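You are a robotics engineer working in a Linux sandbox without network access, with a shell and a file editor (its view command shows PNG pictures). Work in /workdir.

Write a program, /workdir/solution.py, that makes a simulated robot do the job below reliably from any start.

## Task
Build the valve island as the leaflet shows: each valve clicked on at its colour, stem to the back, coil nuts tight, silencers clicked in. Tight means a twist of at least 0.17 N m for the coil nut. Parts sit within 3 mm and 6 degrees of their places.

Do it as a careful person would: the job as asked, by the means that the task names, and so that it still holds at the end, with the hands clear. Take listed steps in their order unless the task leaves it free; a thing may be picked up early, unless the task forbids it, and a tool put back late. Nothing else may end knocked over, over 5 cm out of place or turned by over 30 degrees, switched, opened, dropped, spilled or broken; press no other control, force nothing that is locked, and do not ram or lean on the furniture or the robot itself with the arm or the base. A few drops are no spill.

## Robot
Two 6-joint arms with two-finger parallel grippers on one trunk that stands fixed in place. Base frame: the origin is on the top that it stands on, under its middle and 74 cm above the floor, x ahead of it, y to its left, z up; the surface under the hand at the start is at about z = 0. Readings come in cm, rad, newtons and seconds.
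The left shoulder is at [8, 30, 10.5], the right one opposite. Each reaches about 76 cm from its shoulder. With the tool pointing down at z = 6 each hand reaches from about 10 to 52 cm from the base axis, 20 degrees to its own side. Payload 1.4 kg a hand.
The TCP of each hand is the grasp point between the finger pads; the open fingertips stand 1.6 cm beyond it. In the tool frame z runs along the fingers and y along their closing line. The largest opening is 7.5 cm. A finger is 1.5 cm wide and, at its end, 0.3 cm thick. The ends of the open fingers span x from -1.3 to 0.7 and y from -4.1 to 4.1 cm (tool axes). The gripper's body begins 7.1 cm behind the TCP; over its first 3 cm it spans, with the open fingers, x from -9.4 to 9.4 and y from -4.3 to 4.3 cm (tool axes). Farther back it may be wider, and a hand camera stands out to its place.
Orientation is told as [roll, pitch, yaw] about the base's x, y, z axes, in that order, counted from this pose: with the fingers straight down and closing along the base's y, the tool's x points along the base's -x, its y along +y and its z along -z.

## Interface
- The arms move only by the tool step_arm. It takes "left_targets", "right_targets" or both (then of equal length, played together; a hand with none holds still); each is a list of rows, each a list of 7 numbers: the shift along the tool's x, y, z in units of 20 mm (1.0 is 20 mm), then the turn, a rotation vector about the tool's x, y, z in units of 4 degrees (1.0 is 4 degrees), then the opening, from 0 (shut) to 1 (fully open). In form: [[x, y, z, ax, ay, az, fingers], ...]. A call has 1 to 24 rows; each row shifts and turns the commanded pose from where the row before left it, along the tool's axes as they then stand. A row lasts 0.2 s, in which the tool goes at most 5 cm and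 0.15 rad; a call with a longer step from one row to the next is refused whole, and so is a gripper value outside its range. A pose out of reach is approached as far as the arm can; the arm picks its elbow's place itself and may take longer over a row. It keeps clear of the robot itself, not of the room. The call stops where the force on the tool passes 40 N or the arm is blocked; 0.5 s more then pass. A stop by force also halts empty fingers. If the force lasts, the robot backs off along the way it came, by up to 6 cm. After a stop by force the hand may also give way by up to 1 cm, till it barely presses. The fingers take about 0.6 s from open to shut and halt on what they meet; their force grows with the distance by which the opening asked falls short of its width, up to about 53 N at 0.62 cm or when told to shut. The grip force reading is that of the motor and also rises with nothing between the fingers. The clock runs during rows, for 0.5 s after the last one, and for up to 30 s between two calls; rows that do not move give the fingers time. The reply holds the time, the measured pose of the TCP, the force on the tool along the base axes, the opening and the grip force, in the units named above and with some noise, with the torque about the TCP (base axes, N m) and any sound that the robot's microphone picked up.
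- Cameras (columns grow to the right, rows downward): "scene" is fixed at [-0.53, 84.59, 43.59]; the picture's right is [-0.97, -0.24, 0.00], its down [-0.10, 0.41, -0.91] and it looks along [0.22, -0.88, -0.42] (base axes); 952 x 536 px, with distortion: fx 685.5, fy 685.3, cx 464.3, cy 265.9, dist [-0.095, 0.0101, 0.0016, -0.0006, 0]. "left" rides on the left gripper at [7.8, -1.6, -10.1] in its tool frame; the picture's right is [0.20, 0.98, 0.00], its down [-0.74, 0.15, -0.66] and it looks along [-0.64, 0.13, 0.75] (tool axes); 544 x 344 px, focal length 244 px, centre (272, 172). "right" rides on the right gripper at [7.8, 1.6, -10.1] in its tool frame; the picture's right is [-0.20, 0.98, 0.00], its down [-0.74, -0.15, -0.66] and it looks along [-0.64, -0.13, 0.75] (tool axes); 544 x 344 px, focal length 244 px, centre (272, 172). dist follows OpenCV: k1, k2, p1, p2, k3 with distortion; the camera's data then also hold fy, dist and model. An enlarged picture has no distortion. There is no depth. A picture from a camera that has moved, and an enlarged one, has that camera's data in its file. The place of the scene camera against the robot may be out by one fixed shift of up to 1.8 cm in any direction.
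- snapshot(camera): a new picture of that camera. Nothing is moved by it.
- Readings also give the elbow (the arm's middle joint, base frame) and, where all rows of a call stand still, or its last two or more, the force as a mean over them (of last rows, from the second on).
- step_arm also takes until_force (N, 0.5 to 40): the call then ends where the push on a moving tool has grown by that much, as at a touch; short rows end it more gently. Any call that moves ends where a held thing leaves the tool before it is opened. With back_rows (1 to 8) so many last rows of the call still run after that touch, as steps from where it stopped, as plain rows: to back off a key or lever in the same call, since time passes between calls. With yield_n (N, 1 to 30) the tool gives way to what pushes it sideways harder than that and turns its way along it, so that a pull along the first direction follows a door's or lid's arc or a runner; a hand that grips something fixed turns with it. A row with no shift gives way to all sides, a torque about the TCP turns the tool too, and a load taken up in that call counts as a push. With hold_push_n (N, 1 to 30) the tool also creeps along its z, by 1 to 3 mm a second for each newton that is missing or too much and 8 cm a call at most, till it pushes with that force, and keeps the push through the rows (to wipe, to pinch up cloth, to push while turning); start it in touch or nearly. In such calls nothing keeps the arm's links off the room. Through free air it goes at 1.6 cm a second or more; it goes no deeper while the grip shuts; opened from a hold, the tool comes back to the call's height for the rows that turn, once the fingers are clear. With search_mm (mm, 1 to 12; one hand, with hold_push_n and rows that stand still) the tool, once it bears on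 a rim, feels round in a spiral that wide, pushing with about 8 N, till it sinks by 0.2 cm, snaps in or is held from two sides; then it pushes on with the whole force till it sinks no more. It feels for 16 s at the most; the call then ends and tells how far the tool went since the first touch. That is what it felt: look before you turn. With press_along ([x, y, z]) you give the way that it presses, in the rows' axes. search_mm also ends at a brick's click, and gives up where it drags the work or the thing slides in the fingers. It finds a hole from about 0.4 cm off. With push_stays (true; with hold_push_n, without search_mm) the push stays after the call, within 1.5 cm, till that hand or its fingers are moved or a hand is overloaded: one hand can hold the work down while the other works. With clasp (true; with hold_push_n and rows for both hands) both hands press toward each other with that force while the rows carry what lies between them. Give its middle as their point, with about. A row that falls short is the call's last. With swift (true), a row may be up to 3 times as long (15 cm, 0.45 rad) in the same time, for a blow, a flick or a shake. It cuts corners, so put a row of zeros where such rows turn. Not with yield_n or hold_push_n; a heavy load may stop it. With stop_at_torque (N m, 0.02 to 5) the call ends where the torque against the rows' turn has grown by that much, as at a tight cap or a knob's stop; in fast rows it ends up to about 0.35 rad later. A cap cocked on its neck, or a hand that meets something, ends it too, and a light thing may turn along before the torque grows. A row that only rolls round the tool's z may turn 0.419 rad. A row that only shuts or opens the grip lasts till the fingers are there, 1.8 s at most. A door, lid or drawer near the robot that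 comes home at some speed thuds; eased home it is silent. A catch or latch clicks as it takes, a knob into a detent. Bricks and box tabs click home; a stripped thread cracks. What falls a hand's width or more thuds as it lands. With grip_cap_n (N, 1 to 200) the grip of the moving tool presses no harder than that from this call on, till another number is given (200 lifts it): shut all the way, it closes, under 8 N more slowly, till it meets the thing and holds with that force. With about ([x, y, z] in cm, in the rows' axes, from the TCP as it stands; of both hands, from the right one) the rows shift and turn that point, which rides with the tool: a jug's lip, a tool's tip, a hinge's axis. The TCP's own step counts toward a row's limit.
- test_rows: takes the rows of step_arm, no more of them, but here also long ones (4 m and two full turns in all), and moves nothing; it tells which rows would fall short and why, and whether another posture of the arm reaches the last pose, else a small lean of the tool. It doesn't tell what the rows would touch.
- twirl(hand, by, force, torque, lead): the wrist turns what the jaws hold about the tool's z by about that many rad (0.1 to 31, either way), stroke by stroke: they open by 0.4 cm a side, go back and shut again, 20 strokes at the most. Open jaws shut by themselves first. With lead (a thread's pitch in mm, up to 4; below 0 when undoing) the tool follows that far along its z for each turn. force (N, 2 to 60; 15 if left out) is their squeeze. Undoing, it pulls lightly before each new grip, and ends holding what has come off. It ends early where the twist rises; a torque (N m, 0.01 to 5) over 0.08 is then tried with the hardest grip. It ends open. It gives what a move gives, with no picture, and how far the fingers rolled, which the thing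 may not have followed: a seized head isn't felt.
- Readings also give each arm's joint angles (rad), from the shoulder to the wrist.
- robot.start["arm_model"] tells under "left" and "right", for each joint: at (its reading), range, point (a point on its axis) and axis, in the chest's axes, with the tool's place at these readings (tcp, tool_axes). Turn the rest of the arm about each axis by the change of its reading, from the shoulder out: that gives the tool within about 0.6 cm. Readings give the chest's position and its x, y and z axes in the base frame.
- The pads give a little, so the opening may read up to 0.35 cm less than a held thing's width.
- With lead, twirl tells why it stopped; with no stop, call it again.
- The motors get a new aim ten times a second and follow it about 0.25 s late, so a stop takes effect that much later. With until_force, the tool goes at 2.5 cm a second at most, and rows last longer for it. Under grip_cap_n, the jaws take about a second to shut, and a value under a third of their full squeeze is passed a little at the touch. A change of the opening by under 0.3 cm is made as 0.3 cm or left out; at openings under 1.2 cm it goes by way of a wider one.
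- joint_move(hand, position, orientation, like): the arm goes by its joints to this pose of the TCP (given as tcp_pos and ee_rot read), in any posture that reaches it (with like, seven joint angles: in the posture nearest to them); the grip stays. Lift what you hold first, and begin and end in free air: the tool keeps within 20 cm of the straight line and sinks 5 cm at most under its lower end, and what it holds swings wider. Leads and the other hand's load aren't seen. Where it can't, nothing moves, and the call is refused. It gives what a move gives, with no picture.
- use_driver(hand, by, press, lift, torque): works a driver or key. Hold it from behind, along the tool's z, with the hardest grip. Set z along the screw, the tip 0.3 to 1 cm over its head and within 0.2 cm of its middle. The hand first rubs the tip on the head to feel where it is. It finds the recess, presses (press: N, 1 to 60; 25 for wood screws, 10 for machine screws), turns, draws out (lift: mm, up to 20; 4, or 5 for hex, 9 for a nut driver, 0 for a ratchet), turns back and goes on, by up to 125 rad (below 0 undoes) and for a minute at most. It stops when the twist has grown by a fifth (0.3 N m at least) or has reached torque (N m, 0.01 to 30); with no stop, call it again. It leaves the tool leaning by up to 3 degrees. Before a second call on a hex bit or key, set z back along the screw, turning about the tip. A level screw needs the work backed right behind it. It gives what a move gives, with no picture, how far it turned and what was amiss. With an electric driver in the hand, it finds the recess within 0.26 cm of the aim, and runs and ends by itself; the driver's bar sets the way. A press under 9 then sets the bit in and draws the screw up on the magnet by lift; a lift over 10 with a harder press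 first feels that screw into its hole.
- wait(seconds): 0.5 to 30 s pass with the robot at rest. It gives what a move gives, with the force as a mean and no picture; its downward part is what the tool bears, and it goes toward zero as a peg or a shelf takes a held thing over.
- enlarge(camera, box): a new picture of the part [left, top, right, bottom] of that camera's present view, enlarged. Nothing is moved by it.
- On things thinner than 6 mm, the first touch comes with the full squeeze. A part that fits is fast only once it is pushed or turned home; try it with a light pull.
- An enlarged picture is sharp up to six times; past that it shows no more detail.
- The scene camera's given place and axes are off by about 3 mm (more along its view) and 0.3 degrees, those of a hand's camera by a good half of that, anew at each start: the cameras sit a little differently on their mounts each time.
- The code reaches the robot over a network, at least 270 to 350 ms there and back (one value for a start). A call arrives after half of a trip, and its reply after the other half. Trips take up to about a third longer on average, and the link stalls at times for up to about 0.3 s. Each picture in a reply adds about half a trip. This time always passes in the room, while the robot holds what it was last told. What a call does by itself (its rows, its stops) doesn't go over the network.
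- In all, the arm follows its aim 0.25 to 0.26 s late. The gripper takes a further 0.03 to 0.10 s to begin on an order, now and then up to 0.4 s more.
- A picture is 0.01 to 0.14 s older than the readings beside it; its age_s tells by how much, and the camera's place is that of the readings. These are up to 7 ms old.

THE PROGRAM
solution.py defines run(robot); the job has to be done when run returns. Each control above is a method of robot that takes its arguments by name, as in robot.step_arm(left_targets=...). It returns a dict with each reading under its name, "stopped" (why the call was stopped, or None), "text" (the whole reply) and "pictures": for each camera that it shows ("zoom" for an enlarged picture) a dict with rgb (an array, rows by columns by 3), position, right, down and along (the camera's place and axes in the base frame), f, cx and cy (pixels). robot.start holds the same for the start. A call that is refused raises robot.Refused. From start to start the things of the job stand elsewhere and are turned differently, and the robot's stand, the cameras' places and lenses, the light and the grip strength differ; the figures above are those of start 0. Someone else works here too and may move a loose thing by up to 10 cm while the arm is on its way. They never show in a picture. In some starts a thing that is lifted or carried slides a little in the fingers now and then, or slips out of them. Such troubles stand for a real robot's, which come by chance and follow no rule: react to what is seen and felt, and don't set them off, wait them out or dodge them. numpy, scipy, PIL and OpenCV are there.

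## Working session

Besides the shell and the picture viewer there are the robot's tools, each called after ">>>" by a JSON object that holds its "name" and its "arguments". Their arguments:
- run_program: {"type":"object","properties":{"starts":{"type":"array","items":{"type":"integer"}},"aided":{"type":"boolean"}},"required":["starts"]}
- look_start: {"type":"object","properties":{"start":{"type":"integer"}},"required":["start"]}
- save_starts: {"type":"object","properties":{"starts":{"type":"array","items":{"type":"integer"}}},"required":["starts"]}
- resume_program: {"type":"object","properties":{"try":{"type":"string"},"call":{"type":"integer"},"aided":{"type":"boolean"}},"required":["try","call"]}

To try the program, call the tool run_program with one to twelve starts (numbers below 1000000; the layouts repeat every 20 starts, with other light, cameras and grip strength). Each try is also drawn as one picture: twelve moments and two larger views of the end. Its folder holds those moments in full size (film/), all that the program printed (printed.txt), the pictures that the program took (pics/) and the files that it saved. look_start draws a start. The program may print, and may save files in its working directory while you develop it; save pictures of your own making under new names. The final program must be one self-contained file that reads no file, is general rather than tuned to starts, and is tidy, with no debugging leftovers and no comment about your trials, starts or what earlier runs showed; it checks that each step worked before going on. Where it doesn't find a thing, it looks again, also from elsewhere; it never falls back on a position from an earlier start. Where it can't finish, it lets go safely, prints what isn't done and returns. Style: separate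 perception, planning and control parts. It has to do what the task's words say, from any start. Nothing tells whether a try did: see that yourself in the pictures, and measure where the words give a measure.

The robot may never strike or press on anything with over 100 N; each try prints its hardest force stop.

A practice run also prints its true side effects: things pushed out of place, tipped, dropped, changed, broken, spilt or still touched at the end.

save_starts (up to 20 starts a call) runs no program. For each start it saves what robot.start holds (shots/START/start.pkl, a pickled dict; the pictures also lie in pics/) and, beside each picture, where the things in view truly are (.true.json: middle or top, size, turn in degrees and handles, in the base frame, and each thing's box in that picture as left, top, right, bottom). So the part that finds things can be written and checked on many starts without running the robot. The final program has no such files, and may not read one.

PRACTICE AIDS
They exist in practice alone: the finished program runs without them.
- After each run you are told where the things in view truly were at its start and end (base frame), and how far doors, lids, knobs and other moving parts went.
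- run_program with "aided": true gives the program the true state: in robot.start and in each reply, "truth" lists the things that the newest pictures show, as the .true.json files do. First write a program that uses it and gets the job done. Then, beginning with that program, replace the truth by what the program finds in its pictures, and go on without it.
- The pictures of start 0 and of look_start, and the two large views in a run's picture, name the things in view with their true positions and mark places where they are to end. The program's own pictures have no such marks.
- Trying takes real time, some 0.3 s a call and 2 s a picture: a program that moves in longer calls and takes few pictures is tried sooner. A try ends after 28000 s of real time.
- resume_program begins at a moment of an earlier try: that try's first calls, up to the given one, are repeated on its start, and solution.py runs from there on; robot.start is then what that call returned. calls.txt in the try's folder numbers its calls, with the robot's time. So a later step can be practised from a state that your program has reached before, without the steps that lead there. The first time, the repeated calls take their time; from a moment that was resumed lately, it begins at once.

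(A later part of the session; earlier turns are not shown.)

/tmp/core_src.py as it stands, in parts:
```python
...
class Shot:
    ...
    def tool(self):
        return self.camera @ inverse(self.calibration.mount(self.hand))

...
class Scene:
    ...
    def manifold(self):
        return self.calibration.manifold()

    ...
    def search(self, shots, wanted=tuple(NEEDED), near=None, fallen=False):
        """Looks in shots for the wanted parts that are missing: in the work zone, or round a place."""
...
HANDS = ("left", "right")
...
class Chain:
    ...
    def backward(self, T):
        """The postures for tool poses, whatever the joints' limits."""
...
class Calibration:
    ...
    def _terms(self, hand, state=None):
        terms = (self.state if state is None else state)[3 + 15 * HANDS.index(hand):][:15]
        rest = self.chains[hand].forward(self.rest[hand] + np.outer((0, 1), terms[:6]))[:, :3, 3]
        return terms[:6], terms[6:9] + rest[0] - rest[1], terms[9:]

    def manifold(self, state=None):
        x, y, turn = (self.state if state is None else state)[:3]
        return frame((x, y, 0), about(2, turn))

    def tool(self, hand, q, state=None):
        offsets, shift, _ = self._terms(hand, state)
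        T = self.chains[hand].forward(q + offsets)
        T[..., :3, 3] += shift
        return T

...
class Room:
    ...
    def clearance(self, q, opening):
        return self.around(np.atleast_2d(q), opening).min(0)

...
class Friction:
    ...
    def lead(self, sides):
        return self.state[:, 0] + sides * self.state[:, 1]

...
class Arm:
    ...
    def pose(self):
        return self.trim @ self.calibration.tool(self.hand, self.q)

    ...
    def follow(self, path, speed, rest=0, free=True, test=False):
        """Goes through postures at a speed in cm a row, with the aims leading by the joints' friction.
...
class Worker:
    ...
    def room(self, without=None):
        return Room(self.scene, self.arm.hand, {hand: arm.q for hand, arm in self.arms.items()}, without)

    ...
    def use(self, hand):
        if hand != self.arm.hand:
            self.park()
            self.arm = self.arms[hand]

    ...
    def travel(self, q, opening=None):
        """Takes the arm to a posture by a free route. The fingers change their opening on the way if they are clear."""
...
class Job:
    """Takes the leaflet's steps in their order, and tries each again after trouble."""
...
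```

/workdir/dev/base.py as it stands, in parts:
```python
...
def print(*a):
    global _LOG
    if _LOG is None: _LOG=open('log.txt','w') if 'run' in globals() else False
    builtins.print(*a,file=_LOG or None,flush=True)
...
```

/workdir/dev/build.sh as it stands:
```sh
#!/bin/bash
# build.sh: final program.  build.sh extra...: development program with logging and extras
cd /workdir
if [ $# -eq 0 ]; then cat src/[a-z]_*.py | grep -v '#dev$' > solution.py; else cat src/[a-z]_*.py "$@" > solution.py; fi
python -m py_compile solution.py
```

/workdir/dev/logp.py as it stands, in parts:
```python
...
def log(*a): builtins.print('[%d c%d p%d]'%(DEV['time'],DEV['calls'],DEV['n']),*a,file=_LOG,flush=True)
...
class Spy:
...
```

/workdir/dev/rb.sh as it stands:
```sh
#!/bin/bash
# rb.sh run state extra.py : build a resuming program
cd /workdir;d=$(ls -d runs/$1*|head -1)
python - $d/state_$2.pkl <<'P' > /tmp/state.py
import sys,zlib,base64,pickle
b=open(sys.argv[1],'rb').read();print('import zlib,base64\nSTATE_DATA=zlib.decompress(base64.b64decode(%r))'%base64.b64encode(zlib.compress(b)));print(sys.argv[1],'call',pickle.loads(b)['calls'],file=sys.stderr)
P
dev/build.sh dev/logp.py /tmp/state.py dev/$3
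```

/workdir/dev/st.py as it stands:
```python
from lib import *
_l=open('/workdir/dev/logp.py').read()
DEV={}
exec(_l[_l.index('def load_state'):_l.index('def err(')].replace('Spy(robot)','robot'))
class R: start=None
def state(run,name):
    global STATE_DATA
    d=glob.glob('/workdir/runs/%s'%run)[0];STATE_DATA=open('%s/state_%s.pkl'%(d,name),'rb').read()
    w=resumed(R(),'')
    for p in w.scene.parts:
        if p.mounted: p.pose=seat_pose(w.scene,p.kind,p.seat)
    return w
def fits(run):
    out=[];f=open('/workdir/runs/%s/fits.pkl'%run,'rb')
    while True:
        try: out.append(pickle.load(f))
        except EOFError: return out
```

>>> {"name": "resume_program", "arguments": {"try": "041_start32", "call": 52, "aided": true}}

```text
start 32: the program ran to its end; ended at 230 s after 36 calls; force stops 0; side effects: none; picture: runs/044_start32/film.png
truly, at the start (base frame, cm): black gasket middle [48.2, 8.8, 1.6], turned -90.0 degrees; solenoid coil middle [13.7, -13.8, 1.4], turned 102.0 degrees; black gasket middle [48.2, 2.8, 1.6], turned -90.0 degrees; solenoid coil middle [38.4, -16.2, 1.4], turned -39.0 degrees; black gasket middle [48.3, -3.1, 1.6], turned -92.0 degrees; red valve middle [37.2, -7.8, 1.6], turned -144.0 degrees; coil nut middle [13.4, 23.1, 0.7], turned -106.0 degrees; yellow valve middle [34.5, 13.2, 3.4], turned -71.0 degrees; coil nut middle [35.7, 21.0, 0.7], turned -80.0 degrees; blue valve middle [38.3, 2.3, 1.6], turned 50.0 degrees; coil nut middle [45.3, 18.5, 0.7], turned -14.0 degrees; silencer middle [48.2, -9.2, 2.9], turned -90.0 degrees; silencer middle [48.2, -14.2, 2.9], turned -90.0 degrees; valve ball middle [43.7, 36.0, 2.1], turned -90.0 degrees; valve ball middle [43.7, 40.4, 2.1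], turned -90.0 degrees; red gasket middle [43.7, 45.4, 1.6], turned -90.0 degrees
truly, at the end (base frame, cm): black gasket middle [48.2, 8.8, 1.6], turned -90.0 degrees; black gasket middle [48.2, 2.8, 1.6], turned -90.0 degrees; solenoid coil middle [38.4, -16.2, 1.4], turned -39.0 degrees; black gasket middle [48.3, -3.1, 1.6], turned -92.0 degrees; solenoid coil middle [31.9, -21.5, 1.4], turned -108.0 degrees; red valve middle [37.2, -7.8, 1.6], turned -144.0 degrees; coil nut middle [13.4, 23.1, 0.7], turned -106.0 degrees; yellow valve middle [34.5, 13.2, 3.4], turned -71.0 degrees; coil nut middle [35.7, 21.0, 0.7], turned -80.0 degrees; blue valve middle [38.3, 2.3, 1.6], turned 50.0 degrees; coil nut middle [45.3, 18.5, 0.7], turned -14.0 degrees; silencer middle [48.2, -9.2, 2.9], turned -90.0 degrees; silencer middle [48.2, -14.2, 2.9], turned -90.0 degrees; valve island leaflet middle [63.3, -4.2, 13.3], turned -89.0 degrees; valve head body middle [29.9, 45.0, 3.3], turned -90.0 degrees; red gasket middle [43.7, 45.4, 1.6], turned -90.0 degrees
```

```bash
cd /workdir; cat runs/044_start32/log.txt | cut -c1-330
```

```text
[0 c52 p18] offsets [ 17.  -4.   9.  77.  46. -53.] [  4.  -3.   5.  69.  -4. -13.]
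[143 c54 p18] 1.20 1.25 q [ 413.  299. 1198. 1250. 1514.  495.] lead [ 13.  17. -19.  -9.  -5.  -2.] F [-3.9, 2.3, -2.5] [0.06, 0.03, 0.04] pos [40.97 11.97 18.88]
[145 c55 p18] 1.20 1.35 q [ 415.  304. 1201. 1347. 1516.  504.] lead [12. 11.  2. 14. 11. 10.] F [-0.8, 1.2, -0.6] [-0.03, -0.04, -0.02] pos [38.84 12.9  18.37]
[147 c56 p18] 1.20 1.42 q [ 417.  305. 1191. 1426. 1517.  499.] lead [ 10. -17. -12.   4.  10.  -5.] F [-1.4, 0.5, -3.2] [-0.08, -0.04, 0.02] pos [37.22 13.61 18.57]
[149 c57 p18] 1.20 1.50 q [ 416.  303. 1201. 1495. 1515.  502.] lead [ 10. -16.   1.  15.  11.  12.] F [2.2, 0.1, -0.4] [-0.12, -0.03, 0.01] pos [35.52 14.36 18.5 ]
[152 c58 p18] 0.90 1.25 q [ 418.  500.  892. 1255. 1516.  497.] lead [  9.  16. -14. -14.  11.  -3.] F [-4.4, 3.6, -3.0] [0.01, 0.08, 0.02] pos [46.66  9.18 19.77]
[154 c59 p18] 0.90 1.35 q [ 418.  504.  901. 1343. 1517.  503.] lead [ 8.  7.  2. 17. 10. 11.] F [0.9, -0.1, 0.9] [-0.02, -0.04, -0.04] pos [44.67 10.07 18.92]
[156 c60 p18] 0.90 1.42 q [ 417.  502.  873. 1428. 1515.  492.] lead [  9. -15.   5.   2.  12.   2.] F [-1.6, 0.8, -3.2] [-0.06, -0.04, 0.02] pos [43.16 10.84 19.46]
[159 c61 p18] 0.90 1.50 q [ 419.  504.  886. 1472. 1517.  502.] lead [  7. -17.  16.  38.  10.  11.] F [3.1, -0.7, 0.7] [-0.09, -0.17, -0.05] pos [42.02 11.28 19.  ]
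[162 c62 p18] 0.70 1.25 q [ 420.  611.  664. 1256. 1519.  502.] lead [  7.   5.  14. -15.   7.  -8.] F [2.2, -1.6, 2.9] [-0.04, 0.09, -0.02] pos [50.12  7.5  21.69]
[164 c63 p18] 0.70 1.35 q [ 417.  613.  713. 1347. 1516.  494.] lead [  7. -26. -10.  13.   8.  -0.] F [4.8, -1.4, 2.7] [-0.02, 0.02, -0.01] pos [47.77  8.72 19.55]
[166 c64 p18] 0.70 1.42 q [ 420.  612.  660. 1431. 1519.  500.] lead [  7. -25.  19.  -0.   8.  14.] F [5.6, -2.1, 3.4] [-0.02, -0.03, -0.02] pos [46.48  9.21 20.6 ]
[168 c65 p18] 0.70 1.50 q [ 419.  611.  705. 1447. 1518.  504.] lead [  4. -24.  -3.  63.   9.   7.] F [5.1, -2.1, 1.0] [-0.11, -0.19, -0.04] pos [45.63  9.58 19.39]
[171 c66 p18] 0.60 1.25 q [ 418.  669.  551. 1272. 1518.  499.] lead [  4.  -3.  27. -31.   9.  -5.] F [-4.6, 2.8, -3.6] [0.01, 0.1, -0.04] pos [51.39  6.99 22.32]
[173 c67 p18] 0.60 1.35 q [ 421.  662.  609. 1342. 1518.  505.] lead [  6. -25.  -6.  18.   9.   8.] F [7.6, -3.2, 4.0] [-0.01, -0.05, -0.04] pos [49.33  7.8  20.37]
[175 c68 p18] 0.60 1.42 q [ 419.  644.  625. 1399. 1517.  500.] lead [  5.  -6. -47.  31.  10.  -6.] F [0.4, 0.3, -1.7] [-0.06, 0.0, 0.03] pos [47.8   8.59 20.35]
[177 c69 p18] 0.60 1.50 q [ 421.  645.  603. 1427. 1517.  499.] lead [  6.  21. -24.  83.   9.  -2.] F [-2.2, 1.3, -3.1] [-0.14, -0.27, 0.01] pos [47.41  8.71 20.76]
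[180 c70 p18] 0.50 1.25 q [ 414.  744.  413. 1272. 1519.  507.] lead [ -4. -28.  65. -31.   8.   7.] F [-4.3, 1.2, -2.5] [-0.03, -0.1, -0.04] pos [53.28  6.32 22.98]
[182 c71 p18] 0.50 1.35 q [ 421.  711.  500. 1360. 1520.  501.] lead [  6. -24.   2.   1.   7.  -8.] F [4.5, -1.8, 2.9] [-0.01, 0.03, 0.04] pos [50.4   7.34 21.11]
[184 c72 p18] 0.50 1.42 q [ 418.  702.  472. 1380. 1515.  495.] lead [  5. -14.  27.  50.   9.  -2.] F [2.8, -0.7, 1.0] [-0.12, -0.19, 0.0] pos [50.12  7.54 22.19]
[187 c73 p18] 0.50 1.50 q [ 420.  715.  474. 1386. 1519.  502.] lead [  6. -28.  29. 124.   8.  11.] F [-1.9, 1.1, -4.8] [-0.27, -0.55, -0.04] pos [50.09  7.47 21.49]
[203 c77 p18] 1.20 1.25 q [ 421.  304. 1194. 1247. 1526.  506.] lead [  7.  17. -12. -16. -10. -16.] F [-4.4, -2.0, -2.8] [-0.05, 0.07, -0.06] pos [ 41.12 -11.77  18.88]
[205 c78 p18] 1.20 1.35 q [ 417.  304. 1201. 1342. 1524.  503.] lead [ -1. -18.  13.  13.  -7. -13.] F [3.4, 2.5, 2.7] [-0.03, -0.04, -0.03] pos [ 39.02 -12.88  18.44]
[207 c79 p18] 1.20 1.42 q [ 421.  302. 1196. 1415. 1523.  497.] lead [  7. -15. -14.  10.  -6.  -8.] F [-0.7, -0.8, -2.0] [-0.02, -0.04, -0.06] pos [ 37.37 -13.45  18.59]
[209 c80 p18] 1.20 1.50 q [ 417.  303. 1198. 1496. 1523.  511.] lead [ -1. -16.  16.   9.  -6.   8.] F [3.8, 1.4, 2.8] [-0.02, -0.04, 0.06] pos [ 35.64 -14.31  18.61]
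[213 c81 p18] 0.60 1.25 q [ 425.  687.  545. 1259. 1524.  502.] lead [  3. -16.  37. -28.  -7. -12.] F [2.9, 1.2, 2.1] [-0.07, 0.06, -0.05] pos [51.83 -6.71 21.97]
[216 c82 p18] 0.60 1.35 q [ 420.  662.  614. 1350. 1524.  502.] lead [ -4. -26.  -1.   4.  -7. -13.] F [-0.6, 0.8, -2.7] [0.04, -0.04, -0.1] pos [49.2  -8.16 20.27]
[218 c83 p18] 0.60 1.42 q [ 422.  651.  556. 1422. 1524.  502.] lead [ -4. -14.  26.   3.  -8. -12.] F [0.8, 0.0, 0.4] [0.04, -0.05, -0.03] pos [48.06 -8.59 21.91]
[220 c84 p18] 0.60 1.50 q [ 420.  661.  602. 1440. 1522.  501.] lead [ -3. -24.  11.  65.  -5. -11.] F [1.8, 1.6, 0.2] [0.11, -0.22, -0.05] pos [47.4  -8.97 20.14]
[223 c85 p18] 0.50 1.25 q [ 421.  730.  441. 1245. 1527.  501.] lead [ -3.  -9.  41. -14. -10. -12.] F [-4.5, -2.4, -2.2] [0.05, -0.05, -0.04] pos [53.43 -6.25 23.28]
[225 c86 p18] 0.50 1.35 q [ 419.  716.  501. 1344. 1525.  500.] lead [ -3. -29.  13.  11.  -8. -11.] F [5.5, 2.7, 3.4] [0.0, -0.02, -0.06] pos [50.89 -7.46 21.16]
[227 c87 p18] 0.50 1.42 q [ 426.  692.  470. 1392. 1524.  501.] lead [ 2. -5. 12. 32. -8. -7.] F [-3.5, -1.2, -1.9] [0.1, -0.17, 0.0] pos [49.69 -7.62 22.76]
[230 c88 p18] 0.50 1.50 q [ 420.  717.  525. 1407. 1522.  501.] lead [ -4.   4. -12.  98.  -5. -11.] F [-2.4, -0.8, -2.5] [0.15, -0.35, -0.06] pos [49.33 -8.07 19.95]
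```

```bash
cd /workdir/dev; cat > h8.py <<'P'
from rp import *
w=state('041_start32','survey');cal=w.calibration
np.set_printoptions(linewidth=200,precision=0)
import re
for run in ('044','043','042'):
  for l in open('/workdir/runs/%s_start32/log.txt'%run):
    m=re.search(r' q \[(.*?)\].*lead \[(.*?)\].*',l)
    if not m or 'grip' in l: continue
    q=np.array(m[1].split(),float)/1000;lead=np.array(m[2].split(),float)/1000
    h='right' if re.search(r'pos \[ *[\d.]+ +-',l) else 'left';c=cal.chains[h]
    t=c.backward(cal.tool(h,q));a=c.backward(cal.tool(h,q+lead))
    print(run,h,q[1:4]*1000,lead[1:4]*1000,'true',t[1:4]*1000,'aim',a[1:4]*1000,'lead',(a-t)[1:4]*1000)
np.set_printoptions(precision=3)
print(cal._terms('left'),cal._terms('right'))
P
python h8.py
```

```text
044 left [ 299. 1198. 1250.] [ 17. -19.  -9.] true [ 378. 1116. 1335.] aim [ 396. 1094. 1328.] lead [ 18. -22.  -7.]
044 left [ 304. 1201. 1347.] [11.  2. 14.] true [ 383. 1118. 1433.] aim [ 394. 1118. 1448.] lead [11.  1. 15.]
044 left [ 305. 1191. 1426.] [-17. -12.   4.] true [ 384. 1108. 1512.] aim [ 366. 1098. 1514.] lead [-18.  -9.   2.]
044 left [ 303. 1201. 1495.] [-16.   1.  15.] true [ 382. 1118. 1581.] aim [ 365. 1122. 1594.] lead [-17.   4.  13.]
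044 left [ 500.  892. 1255.] [ 16. -14. -14.] true [ 605.  749. 1375.] aim [ 624.  728. 1365.] lead [ 19. -20. -11.]
044 left [ 504.  901. 1343.] [ 7.  2. 17.] true [ 609.  758. 1463.] aim [ 616.  759. 1481.] lead [ 7.  1. 18.]
044 left [ 502.  873. 1428.] [-15.   5.   2.] true [ 609.  726. 1550.] aim [ 592.  736. 1549.] lead [-17.  10.  -1.]
044 left [ 504.  886. 1472.] [-17.  16.  38.] true [ 610.  741. 1593.] aim [ 590.  764. 1627.] lead [-20.  23.  34.]
044 left [ 611.  664. 1256.] [  5.  14. -15.] true [ 800.  347. 1466.] aim [ 793.  384. 1439.] lead [ -7.  37. -27.]
044 left [ 613.  713. 1347.] [-26. -10.  13.] true [ 770.  461. 1524.] aim [ 741.  459. 1532.] lead [-29.  -2.   8.]
044 left [ 612.  660. 1431.] [-25.  19.  -0.] true [ 807.  331. 1647.] aim [ 752.  411. 1615.] lead [-55.  80. -32.]
044 left [ 611.  705. 1447.] [-24.  -3.  63.] true [ 771.  447. 1627.] aim [ 741.  457. 1683.] lead [-30.  10.  56.]
044 left [ 669.  551. 1272.] [ -3.  27. -31.] true [ 855.  240. 1479.] aim [ 865.  240. 1462.] lead [ 10.   0. -17.]
044 left [ 662.  609. 1342.] [-25.  -6.  18.] true [ 876.  240. 1579.] aim [ 848.  240. 1593.] lead [-27.   0.  14.]
044 left [ 644.  625. 1399.] [ -6. -47.  31.] true [ 866.  240. 1644.] aim [ 837.  240. 1650.] lead [-28.   0.   6.]
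044 left [ 645.  603. 1427.] [ 21. -24.  83.] true [ 856.  240. 1661.] aim [ 865.  240. 1731.] lead [ 9.  0. 71.]
044 left [ 744.  413. 1272.] [-28.  65. -31.] true [ 862.  240. 1409.] aim [ 865.  240. 1411.] lead [4. 0. 2.]
044 left [ 711.  500. 1360.] [-24.   2.   1.] true [ 871.  240. 1541.] aim [ 849.  240. 1543.] lead [-23.   0.   1.]
044 left [ 702.  472. 1380.] [-14.  27.  50.] true [ 849.  240. 1547.] aim [ 848.  240. 1610.] lead [-1.  0. 64.]
044 left [ 715.  474. 1386.] [-28.  29. 124.] true [ 863.  240. 1554.] aim [ 849.  240. 1692.] lead [-13.   0. 138.]
044 right [ 304. 1194. 1247.] [ 17. -12. -16.] true [ 368. 1135. 1314.] aim [ 385. 1121. 1299.] lead [ 18. -14. -14.]
044 right [ 304. 1201. 1342.] [-18.  13.  13.] true [ 368. 1142. 1409.] aim [ 349. 1157. 1420.] lead [-19.  15.  12.]
044 right [ 302. 1196. 1415.] [-15. -14.  10.] true [ 365. 1138. 1482.] aim [ 349. 1126. 1490.] lead [-16. -11.   9.]
044 right [ 303. 1198. 1496.] [-16.  16.   9.] true [ 367. 1139. 1563.] aim [ 350. 1157. 1570.] lead [-17.  18.   8.]
044 right [ 687.  545. 1259.] [-16.  37. -28.] true [ 867.  240. 1456.] aim [ 869.  240. 1447.] lead [ 2.  0. -9.]
044 right [ 662.  614. 1350.] [-26.  -1.   4.] true [ 822.  348. 1527.] aim [ 786.  370. 1519.] lead [-37.  22.  -8.]
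044 right [ 651.  556. 1422.] [-14.  26.   3.] true [ 836.  240. 1624.] aim [ 835.  240. 1641.] lead [-1.  0. 16.]
044 right [ 661.  602. 1440.] [-24.  11.  65.] true [ 836.  306. 1632.] aim [ 787.  369. 1670.] lead [-49.  63.  38.]
044 right [ 730.  441. 1245.] [ -9.  41. -14.] true [ 859.  240. 1389.] aim [ 870.  240. 1396.] lead [11.  0.  7.]
044 right [ 716.  501. 1344.] [-29.  13.  11.] true [ 874.  240. 1519.] aim [ 852.  240. 1536.] lead [-22.   0.  17.]
044 right [ 692.  470. 1392.] [-5. 12. 32.] true [ 835.  240. 1551.] aim [ 836.  240. 1589.] lead [ 1.  0. 38.]
044 right [ 717.  525. 1407.] [  4. -12.  98.] true [ 886.  240. 1594.] aim [ 885.  240. 1686.] lead [-2.  0. 92.]
043 left [ 302. 1192. 1300.] [ 14. -13.  -9.] true [ 381. 1109. 1386.] aim [ 396. 1094. 1378.] lead [ 15. -15.  -7.]
043 left [ 703.  611. 1376.] [13. -2.  4.] true [ 917.  240. 1615.] aim [ 928.  240. 1618.] lead [12.  0.  3.]
043 left [ 735.  531. 1384.] [ 41. -53.  66.] true [ 909.  240. 1582.] aim [ 924.  240. 1621.] lead [15.  0. 39.]
043 left [ 775.  485. 1393.] [  1. -56. 117.] true [ 926.  240. 1568.] aim [ 901.  240. 1656.] lead [-26.   0.  88.]
043 left [ 710.  642. 1362.] [-23. -10.  -1.] true [ 938.  240. 1617.] aim [ 911.  240. 1611.] lead [-27.   0.  -7.]
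043 left [ 999.  608. 1369.] [15. -2. 21.] true [1203.  240. 1615.] aim [1216.  240. 1635.] lead [14.  0. 20.]
043 left [1023.  562. 1359.] [ 1. 24. 42.] true [1204.  240. 1581.] aim [1216.  240. 1636.] lead [12.  0. 55.]
043 left [1027.  608. 1375.] [-21. -19.  36.] true [1230.  240. 1622.] aim [1200.  240. 1647.] lead [-29.   0.  25.]
043 left [1019.  560. 1350.] [ 26. -15.  72.] true [1199.  240. 1571.] aim [1217.  240. 1636.] lead [18.  0. 65.]
043 left [1040.  521. 1313.] [ 16.   3. 120.] true [1201.  240. 1514.] aim [1218.  240. 1636.] lead [ 17.   0. 122.]
043 left [1053.  523. 1327.] [ 14.   4. 116.] true [1215.  240. 1530.] aim [1230.  240. 1648.] lead [ 15.   0. 119.]
043 left [1059.  517. 1337.] [ 18. -34. 116.] true [1218.  240. 1537.] aim [1219.  240. 1636.] lead [ 1.  0. 99.]
042 left [ 998.  628. 1367.] [ 16. -11.  47.] true [1211.  240. 1623.] aim [1221.  240. 1665.] lead [10.  0. 42.]
042 left [1061.  504. 1317.] [ 27. -22. 216.] true [1213.  240. 1510.] aim [1229.  240. 1715.] lead [ 16.   0. 205.]
042 left [1034.  643. 1340.] [ -1.  -6. 138.] true [1253.  240. 1605.] aim [1249.  240. 1740.] lead [ -4.   0. 135.]
042 left [1035.  633. 1370.] [ 15. -10.  72.] true [1249.  240. 1630.] aim [1259.  240. 1697.] lead [10.  0. 67.]
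042 left [1044.  629. 1381.] [ 6. -4. 62.] true [1256.  240. 1639.] aim [1260.  240. 1699.] lead [ 4.  0. 60.]
042 left [1037.  637. 1373.] [10. -9. 70.] true [1253.  240. 1635.] aim [1259.  240. 1701.] lead [ 5.  0. 66.]
042 left [1035.  628. 1370.] [12. -0. 73.] true [1247.  240. 1627.] aim [1259.  240. 1701.] lead [12.  0. 73.]
042 left [1082.  477. 1285.] [ 23. -35. 248.] true [1221.  240. 1465.] aim [1227.  240. 1695.] lead [  6.   0. 230.]
(array([ 0.017, -0.004,  0.009,  0.077,  0.046, -0.053]), array([ 1.918, -0.589, -0.518]), array([ 0.104, -0.02 , -0.014,  0.001,  0.   ,  0.001])) (array([ 0.004, -0.003,  0.005,  0.069, -0.004, -0.013]), array([ 1.84 , -0.027, -0.65 ]), array([-0.047,  0.068,  0.14 , -0.   , -0.001, -0.001]))
```

```bash
cd /workdir/dev; cat > h9.py <<'P'
from rp import *
np.set_printoptions(linewidth=200,precision=0,suppress=True)
for d in sorted(glob.glob('/workdir/runs/041*')+glob.glob('/workdir/runs/039*')):
    r=d.split('/')[-1]
    try:
        names=sorted(glob.glob(d+'/state_*.pkl'),key=os.path.getmtime);n=names[-1].split('state_')[1][:-4]
        w=state(r,n)
    except Exception as e: print(r,e);continue
    print('%-12s'%r,*['%s %s %s'%(h[0],w.calibration._terms(h)[0]*1000,(w.calibration._terms(h)[1]*10)) for h in HANDS],'man',w.scene.manifold[:2,3])
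w=state('041_start32','survey')
for s in (-.2,0,.2,.4,.6,.8): print(s,w.calibration.tool('left',np.array([0.42,s,1.53-s,1.53,1.52,.5]))[:3,3])
P
sed -i '1a import os' h9.py; python h9.py
```

```text
039_start1   l [  1.  -8.   3.  42.  45. -98.] [ 10. -10.  -5.] r [  1.  -7.  -9. -38.   5.   7.] [-11.  -1.  -4.] man [24. 17.]
039_start11  l [  8.  11.  -5. -59.  15. -32.] [-16.  -1.   1.] r [  7.  10.   7. -16.  21. -32.] [-3.  2. -0.] man [19. -2.]
039_start13  l [ -3.  12. -18.  23.  11. -19.] [ 1. -2. -3.] r [ -4.   5.   4. -14.  11. -24.] [-3.  2.  3.] man [29. -2.]
039_start14  l [-4.  5. -4. 12.  5. 53.] [ 2.  1. -0.] r [-10.  -2.   4. -25.  -1.  12.] [-5.  1. -2.] man [29. 13.]
039_start21  l [  4.  -9.   6.  40.  51. -89.] [ 11. -11.  -6.] r [  0.  -2.  -8. -40.   4.   5.] [-12.  -0.  -4.] man [24. 17.]
039_start22  l [ -5.   3.  -9.  -1. -17. -12.] [-2.  3. -1.] r [  5.  -7.   2.  68.  28. -50.] [16.  3. -3.] man [29. 13.]
039_start23  l [ 11.   3.   1.  25.  50. -82.] [ 6. -7. -1.] r [ 11.   8.  -2.  12.  49. -27.] [ 2.  5. -1.] man [24.  3.]
039_start24  l [  5.  15.  -7. -59.  54.  -1.] [-16.  -6.   3.] r [  6.  12.  -8. 105.  35.  -1.] [23.  3. -4.] man [29. -2.]
039_start25  l [ 0. 19. -6. 49. 48. 22.] [10. -4. -3.] r [-4.  0.  5. 45. -3. 33.] [12. -3.  0.] man [24. -7.]
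039_start27  l [ -6.   4. -10.  88. -10. -47.] [19. -1. -6.] r [  4.  -1. -12.  68.  46. -10.] [13.  5. -5.] man [29. -2.]
039_start5   l [  7.  24. -18.  59.  50.  29.] [ 9. -2. -2.] r [-2.  2. -3. 56. -4. 35.] [13. -4. -4.] man [24. -7.]
039_start6   l [ -3.   8. -19.  23. -20.  11.] [ 2.  5. -5.] r [  2.  10. -17.   1.  28. -18.] [-4.  3. -1.] man [29. -2.]
041_start1   l [   2.   -4.   -1.   45.   49. -100.] [ 10. -11.  -4.] r [ -1.  -7.  -9. -38.   5.   8.] [-11.  -0.  -4.] man [24. 17.]
041_start11  l [  3.  13. -22. -40.  10. -38.] [-15.  -1.  -1.] r [  5.   6.  -5.   1.  19. -34.] [-1.  1. -3.] man [19. -2.]
041_start21  l [  5.  -7.   0.  47.  50. -92.] [ 11. -10.  -5.] r [ -2.  -2.  -8. -41.   4.   6.] [-11.   0.  -4.] man [24. 17.]
041_start23  l [ 14.   2. -15.  50.  48. -85.] [ 8. -4. -5.] r [  8.  18. -12.   9.  51. -28.] [-1.  5.  0.] man [24.  3.]
041_start25  l [  1.  26. -31.  69.  45.  23.] [ 9. -2. -4.] r [-1.  3.  1. 46. -1. 36.] [11. -5. -1.] man [24. -8.]
041_start28  l [ -9.   6.  -7. -64. -20. -21.] [-17.   2.   2.] r [ -9.  -3.   5. -47.  -1. -20.] [-10.   1.   2.] man [29.  8.]
041_start29  l [  5.   9. -11. -30.  26. -79.] [-10.  -5.  -0.] r [  7.  -6.   7. -39.  30.  10.] [-8.  1.  0.] man [29. -2.]
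041_start30  l [-12.   1.   3.  19. -23.   2.] [ 6.  3. -2.] r [ -8.  24. -39.  74.  17.  25.] [ 7.  1. -7.] man [24.  8.]
041_start32  l [ 14.   6. -13.  87.  51. -65.] [17. -6. -8.] r [  2.  10.  -6.  70.   1. -14.] [16. -1. -5.] man [29. -2.]
041_start35  l [ 0.  4.  3.  3. 15. 26.] [ 1. -1.  0.] r [ 1.  2.  6. 56.  1. 15.] [14. -1. -3.] man [29.  8.]
041_start36  l [-11.  -0.  -3.  74. -25.  -8.] [18.  1. -5.] r [  6. -14.   6.  77.  23. -11.] [19.  2. -6.] man [29.  8.]
041_start5   l [  1.  29. -30.  67.  44.  26.] [ 8. -2. -2.] r [-1.  0.  1. 51. -3. 37.] [13. -5. -4.] man [24. -8.]
-0.2 [22. 20. 19.]
0 [27. 18. 19.]
0.2 [32. 16. 19.]
0.4 [37. 14. 17.]
0.6 [41. 12. 15.]
0.8 [44. 10. 11.]
```

```bash
cd /workdir; cat > dev/e16.py <<'P'
def run(robot):
    j=Job(Spy(robot));w=j.fitter;r=j.robot
    for h in HANDS:
        w.use(h);a=w.arm
        log('offsets',(w.calibration._terms(h)[0]*1000).round())
        for e in (1.7,1.4,1.15,1.0,.85,.75,.65):
            for z in (20,11,6):
                ss=np.arange(-.4,1.3,.01);best=None
                for waist in (0.3,.45,.6,0.15,0,-.15,.75):
                    qs=np.array([[waist,s,e,1.5,1.57,0] for s in ss]);zz=w.calibration.tool(h,qs)[:,2,3];q=qs[np.abs(zz-z).argmin()]
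                    q2=q.copy();q2[3]=1.3
                    if w.room().clearance(np.array([q,q2]),.4)[[0,2]].min()>1.2: best=q;break
                if best is None: continue
                try: w.travel(q2,.4)
                except Trouble as t: log(t);continue
                q[3]=1.53
                a.follow(q[None],1.5,rest=3,free=False)
                log(h,'q',(a.q*1000).round(),'lead',((a.chain.backward(a.aim)-a.q)*1000).round(),'M',a.reply[h+'_torque'],'pos',a.pose[:3,3])
                a.follow(q2[None],2,rest=1,free=False)
P
dev/rb.sh 041_start32 survey e16.py
```

```text
runs/041_start32/state_survey.pkl call 52
```

>>> {"name": "resume_program", "arguments": {"try": "041_start32", "call": 52, "aided": true}}

```text
start 32: the program crashed; ended at 136 s after 0 calls; force stops 0; side effects: none; picture: runs/045_start32/film.png
truly, at the start (base frame, cm): black gasket middle [48.2, 8.8, 1.6], turned -90.0 degrees; solenoid coil middle [13.7, -13.8, 1.4], turned 102.0 degrees; black gasket middle [48.2, 2.8, 1.6], turned -90.0 degrees; solenoid coil middle [38.4, -16.2, 1.4], turned -39.0 degrees; black gasket middle [48.3, -3.1, 1.6], turned -92.0 degrees; red valve middle [37.2, -7.8, 1.6], turned -144.0 degrees; coil nut middle [13.4, 23.1, 0.7], turned -106.0 degrees; yellow valve middle [34.5, 13.2, 3.4], turned -71.0 degrees; coil nut middle [35.7, 21.0, 0.7], turned -80.0 degrees; blue valve middle [38.3, 2.3, 1.6], turned 50.0 degrees; coil nut middle [45.3, 18.5, 0.7], turned -14.0 degrees; silencer middle [48.2, -9.2, 2.9], turned -90.0 degrees; silencer middle [48.2, -14.2, 2.9], turned -90.0 degrees; valve ball middle [43.7, 36.0, 2.1], turned -90.0 degrees; valve ball middle [43.7, 40.4, 2.1], turned -90.0 degrees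; red gasket middle [43.7, 45.4, 1.6], turned -90.0 degrees
truly, at the end (base frame, cm): black gasket middle [48.2, 8.8, 1.6], turned -90.0 degrees; black gasket middle [48.2, 2.8, 1.6], turned -90.0 degrees; solenoid coil middle [38.4, -16.2, 1.4], turned -39.0 degrees; black gasket middle [48.3, -3.1, 1.6], turned -92.0 degrees; solenoid coil middle [31.9, -21.5, 1.4], turned -108.0 degrees; red valve middle [37.2, -7.8, 1.6], turned -144.0 degrees; coil nut middle [13.4, 23.1, 0.7], turned -106.0 degrees; yellow valve middle [34.5, 13.2, 3.4], turned -71.0 degrees; coil nut middle [35.7, 21.0, 0.7], turned -80.0 degrees; blue valve middle [38.3, 2.3, 1.6], turned 50.0 degrees; coil nut middle [45.3, 18.5, 0.7], turned -14.0 degrees; silencer middle [48.2, -9.2, 2.9], turned -90.0 degrees; silencer middle [48.2, -14.2, 2.9], turned -90.0 degrees; filter bowl middle [25.7, -52.0, 8.2], turned -90.0 degrees; bowl guard middle [25.7, -52.0, 7.7], turned -90.0 degrees; clogged element middle [25.7, -52.0, 6.9], turned -90.0 degrees
Traceback (most recent call last):
  File "solution.py", line 2846, in run
    if w.room().clearance(np.array([q,q2]),.4)[[0,2]].min()>1.2: best=q;break
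       ~~~~~~~~~~~~~~~~~~~~~~~~~~~~~~~~~~~~~~~^^^^^^^
IndexError: index 2 is out of bounds for axis 0 with size 2
```

```bash
cd /workdir; cat runs/045_start32/log.txt | cut -c1-330
```

```text
[0 c52 p18] offsets [ 17.  -4.   9.  77.  46. -53.]
```

```bash
cd /workdir; sed -i 's/\[\[0,2\]\].min()/.min()/' dev/e16.py; dev/rb.sh 041_start32 survey e16.py
```

```text
runs/041_start32/state_survey.pkl call 52
```

>>> {"name": "resume_program", "arguments": {"try": "041_start32", "call": 52, "aided": true}}

```text
start 32: the program ran to its end; ended at 474 s after 162 calls; force stops 0; side effects: none; picture: runs/046_start32/film.png
truly, at the start (base frame, cm): black gasket middle [48.2, 8.8, 1.6], turned -90.0 degrees; solenoid coil middle [13.7, -13.8, 1.4], turned 102.0 degrees; black gasket middle [48.2, 2.8, 1.6], turned -90.0 degrees; solenoid coil middle [38.4, -16.2, 1.4], turned -39.0 degrees; black gasket middle [48.3, -3.1, 1.6], turned -92.0 degrees; red valve middle [37.2, -7.8, 1.6], turned -144.0 degrees; coil nut middle [13.4, 23.1, 0.7], turned -106.0 degrees; yellow valve middle [34.5, 13.2, 3.4], turned -71.0 degrees; coil nut middle [35.7, 21.0, 0.7], turned -80.0 degrees; blue valve middle [38.3, 2.3, 1.6], turned 50.0 degrees; coil nut middle [45.3, 18.5, 0.7], turned -14.0 degrees; silencer middle [48.2, -9.2, 2.9], turned -90.0 degrees; silencer middle [48.2, -14.2, 2.9], turned -90.0 degrees; valve ball middle [43.7, 36.0, 2.1], turned -90.0 degrees; valve ball middle [43.7, 40.4, 2.1], turned -90.0 degrees; red gasket middle [43.7, 45.4, 1.6], turned -90.0 degrees
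truly, at the end (base frame, cm): black gasket middle [48.2, 8.8, 1.6], turned -90.0 degrees; black gasket middle [48.2, 2.8, 1.6], turned -90.0 degrees; solenoid coil middle [38.4, -16.2, 1.4], turned -39.0 degrees; black gasket middle [48.3, -3.1, 1.6], turned -92.0 degrees; solenoid coil middle [31.1, -29.5, 1.4], turned -115.0 degrees; red valve middle [37.2, -7.8, 1.6], turned -144.0 degrees; coil nut middle [13.4, 23.1, 0.7], turned -106.0 degrees; yellow valve middle [34.5, 13.2, 3.4], turned -71.0 degrees; coil nut middle [35.7, 21.0, 0.7], turned -80.0 degrees; blue valve middle [38.3, 2.3, 1.6], turned 50.0 degrees; coil nut middle [45.3, 18.5, 0.7], turned -14.0 degrees; silencer middle [48.2, -9.2, 2.9], turned -90.0 degrees; silencer middle [48.2, -14.2, 2.9], turned -90.0 degrees; valve island leaflet middle [63.3, -4.2, 13.3], turned -89.0 degrees; valve head body middle [29.9, 45.0, 3.3], turned -90.0 degrees; red gasket middle [43.7, 45.4, 1.6], turned -90.0 degrees
```

```bash
cd /workdir; cat runs/046_start32/log.txt | cut -c1-330
```

```text
[0 c52 p18] offsets [ 17.  -4.   9.  77.  46. -53.]
[144 c55 p18] left q [ 303. -252. 1697. 1521. 1569.    3.] lead [  7. -12.  11.  12.   9.  11.] M [-0.04, -0.02, -0.03] pos [24.16 25.03 20.13]
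[152 c59 p18] left q [ 294.  276. 1699. 1504. 1571.    5.] lead [ -5.  14. -15.  29.  -9.  10.] M [0.0, -0.12, -0.02] pos [27.45 24.17 11.04]
[160 c63 p18] left q [ 297.   77. 1402. 1513. 1571.   -0.] lead [  9. -18.  10.  20.   9.   2.] M [-0.08, -0.07, 0.01] pos [32.06 22.63 20.19]
[169 c67 p18] left q [ 291.  457. 1395. 1488. 1570.   -2.] lead [ -3.  14. -18.  45.  -7.  -1.] M [0.0, -0.19, 0.01] pos [34.81 21.92 10.71]
[176 c71 p18] left q [ 151.  646. 1384. 1472. 1571.   -1.] lead [  4.  16. -12.  61. -11.   1.] M [-0.01, -0.28, 0.02] pos [35.86 25.71  5.71]
[185 c75 p18] left q [ 307.  293. 1150. 1495. 1568.   11.] lead [  5.  19. -11.  38.  10.   6.] M [-0.03, -0.12, -0.08] pos [38.25 20.19 19.88]
[193 c79 p18] left q [ 295.  579. 1136. 1471. 1569.    2.] lead [ -4.  17. -20.  62.   7.  -8.] M [-0.08, -0.24, 0.06] pos [40.66 19.86 11.17]
[201 c83 p18] left q [ 449.  752. 1132. 1463. 1569.   -3.] lead [  4. -24.  14.  70.  11.  -0.] M [-0.18, -0.24, 0.06] pos [38.81 14.97  5.59]
[209 c87 p18] left q [ 302.  386. 1002. 1488. 1568.    4.] lead [  4. -20.   2.  45.  -4.  11.] M [0.01, -0.16, -0.01] pos [41.42 19.34 20.3 ]
[217 c91 p18] left q [ 298.  667.  984. 1459. 1572.    8.] lead [-6. 16. -7. 74.  9.  7.] M [-0.12, -0.28, -0.02] pos [43.97 18.71 10.94]
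[225 c95 p18] left q [ 302.  801. 1001. 1451. 1569.    0.] lead [  1. -24.  -7.  82.  -4.  -1.] M [-0.1, -0.35, 0.01] pos [43.54 18.65  5.84]
[233 c99 p18] left q [ 300.  508.  846. 1468. 1571.    8.] lead [ 5. 13.  2. 64.  7.  8.] M [-0.07, -0.23, -0.02] pos [45.11 18.24 19.75]
[242 c103 p18] left q [ 296.  743.  819. 1451. 1571.   -1.] lead [ -3. -31.  12.  82.  -4.  -1.] M [-0.08, -0.33, 0.0] pos [47.24 17.72 11.41]
[249 c107 p18] left q [ 448.  880.  869. 1440. 1569.   -4.] lead [  8. -33.   5.  93.   9.  -1.] M [-0.18, -0.31, 0.05] pos [44.13 12.33  5.1 ]
[258 c111 p18] left q [ 294.  570.  717. 1453. 1569.    2.] lead [-3. -0. 12. 76. -2. 12.] M [-0.05, -0.35, 0.0] pos [47.68 17.66 20.62]
[266 c115 p18] left q [ 302.  789.  777. 1431. 1571.   -3.] lead [  4.  22.  -3. 102.   6.  -2.] M [-0.14, -0.4, -0.01] pos [48.4  17.12 10.44]
[274 c119 p18] left q [ 446.  925.  779. 1424. 1571.    8.] lead [ -6. -33.  12. 103.   7.   7.] M [-0.22, -0.35, 0.0] pos [46.02 11.48  4.89]
[283 c123 p18] left q [ 301.  619.  666. 1447. 1571.    5.] lead [  4. -22. -11.  86.   5.  11.] M [-0.08, -0.31, -0.04] pos [48.76 16.98 19.97]
[290 c127 p18] left q [ 295.  851.  635. 1412. 1569.    2.] lead [ -3. -30.  13. 121.  -1.  -7.] M [-0.18, -0.54, 0.04] pos [51.31 16.45 11.  ]
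[299 c131 p18] left q [ 599.  984.  659. 1398. 1567.   -1.] lead [  7.  11. -25. 135.  11.  -5.] M [-0.32, -0.43, 0.01] pos [45.11  4.26  4.71]
[306 c134 p18] offsets [  4.  -3.   5.  69.  -4. -13.]
[315 c137 p18] right q [ 305. -273. 1713. 1518. 1569.   -9.] lead [10. -7.  9. 15.  8. -4.] M [0.01, 0.0, -0.05] pos [ 23.74 -24.95  19.97]
[323 c141 p18] right q [ 308.  259. 1677. 1515. 1570.    9.] lead [  7. -20. -16.  18.  11.  12.] M [0.1, -0.03, 0.05] pos [ 27.57 -23.59  11.5 ]
[331 c145 p18] right q [ 299.   89. 1382. 1515. 1570.   -3.] lead [-2.  6. 11. 18.  2. -8.] M [0.02, -0.06, -0.07] pos [ 32.41 -22.34  20.2 ]
[340 c149 p18] right q [ 314.  443. 1390. 1499. 1570.   17.] lead [  1.  16. -12.  34.   2.   6.] M [0.07, -0.12, 0.05] pos [ 34.46 -21.15  11.04]
[348 c153 p18] right q [ 148.  629. 1389. 1489. 1571.   -2.] lead [ -1. -17. -12.  44.  -3.   1.] M [0.01, -0.19, -0.03] pos [ 35.56 -25.77   6.09]
[356 c157 p18] right q [ 299.  288. 1155. 1500. 1570.   -3.] lead [-3. 21. -7. 33. -2. -6.] M [0.05, -0.1, -0.09] pos [ 38.13 -20.55  19.82]
[364 c161 p18] right q [ 305.  590. 1134. 1485. 1571.    0.] lead [  4.  13.  -7.  48.   9. -11.] M [0.07, -0.19, -0.01] pos [ 40.34 -19.63  10.79]
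[372 c165 p18] right q [ 150.  742. 1151. 1476. 1571.   -0.] lead [ -5. -17.  -0.  57.  -2. -11.] M [0.03, -0.23, 0.01] pos [ 41.14 -24.84   5.56]
[380 c169 p18] right q [ 299.  390.  996. 1491. 1570.   -1.] lead [ -5. -23.   6.  42.  -4. -12.] M [0.03, -0.18, -0.06] pos [ 41.54 -19.49  20.21]
[389 c173 p18] right q [ 304.  665.  998. 1472. 1569.    2.] lead [ 1. 18. -9. 61. -1.  8.] M [0.06, -0.27, 0.04] pos [ 43.35 -18.65  10.66]
[397 c177 p18] right q [ 152.  798. 1011. 1466. 1571.   -1.] lead [  4. -22.  -7.  67.  -4. -11.] M [0.02, -0.26, -0.01] pos [ 44.3  -24.27   5.69]
[405 c181 p18] right q [ 299.  491.  849. 1479. 1570.   -2.] lead [ -3. -27.  12.  49.  -8. -16.] M [0.04, -0.19, -0.01] pos [ 44.72 -18.47  20.21]
[414 c185 p18] right q [ 447.  749.  825. 1462. 1567.   -2.] lead [10. 16. -2. 66.  9. 10.] M [0.15, -0.21, 0.02] pos [ 44.62 -12.1   10.94]
[422 c189 p18] right q [ 598.  860.  822. 1460. 1566.    3.] lead [ -0. -25.   1.  73.  10. -16.] M [0.18, -0.21, -0.06] pos [41.5  -6.76  6.68]
[431 c193 p18] right q [ 300.  565.  768. 1463. 1570.    5.] lead [ -1.  24. -18.  70.  -5.   4.] M [0.05, -0.23, 0.02] pos [ 46.76 -17.74  19.41]
[439 c197 p18] right q [ 451.  792.  724. 1445. 1569.    4.] lead [  8. -15.   0.  88.   6.   6.] M [0.16, -0.31, 0.03] pos [ 46.59 -10.98  11.35]
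[447 c201 p18] right q [ 599.  934.  756. 1449. 1566.   -3.] lead [ -3. -32.   7.  84.  10. -11.] M [0.2, -0.28, 0.0] pos [42.57 -5.98  4.93]
[456 c205 p18] right q [ 300.  617.  640. 1443. 1570.    6.] lead [ -7.  18. -16.  90.  -6.   6.] M [0.06, -0.32, 0.03] pos [ 49.17 -16.99  20.68]
[463 c209 p18] right q [ 451.  848.  636. 1420. 1567.    0.] lead [  5.  23. -20. 113.   5. -13.] M [0.21, -0.43, -0.06] pos [ 48.52 -10.01  10.98]
[471 c213 p18] right q [ 598.  973.  659. 1433. 1565.   -4.] lead [ -5. -30.   7. 100.   9. -13.] M [0.27, -0.33, -0.02] pos [44.37 -4.82  5.18]
```

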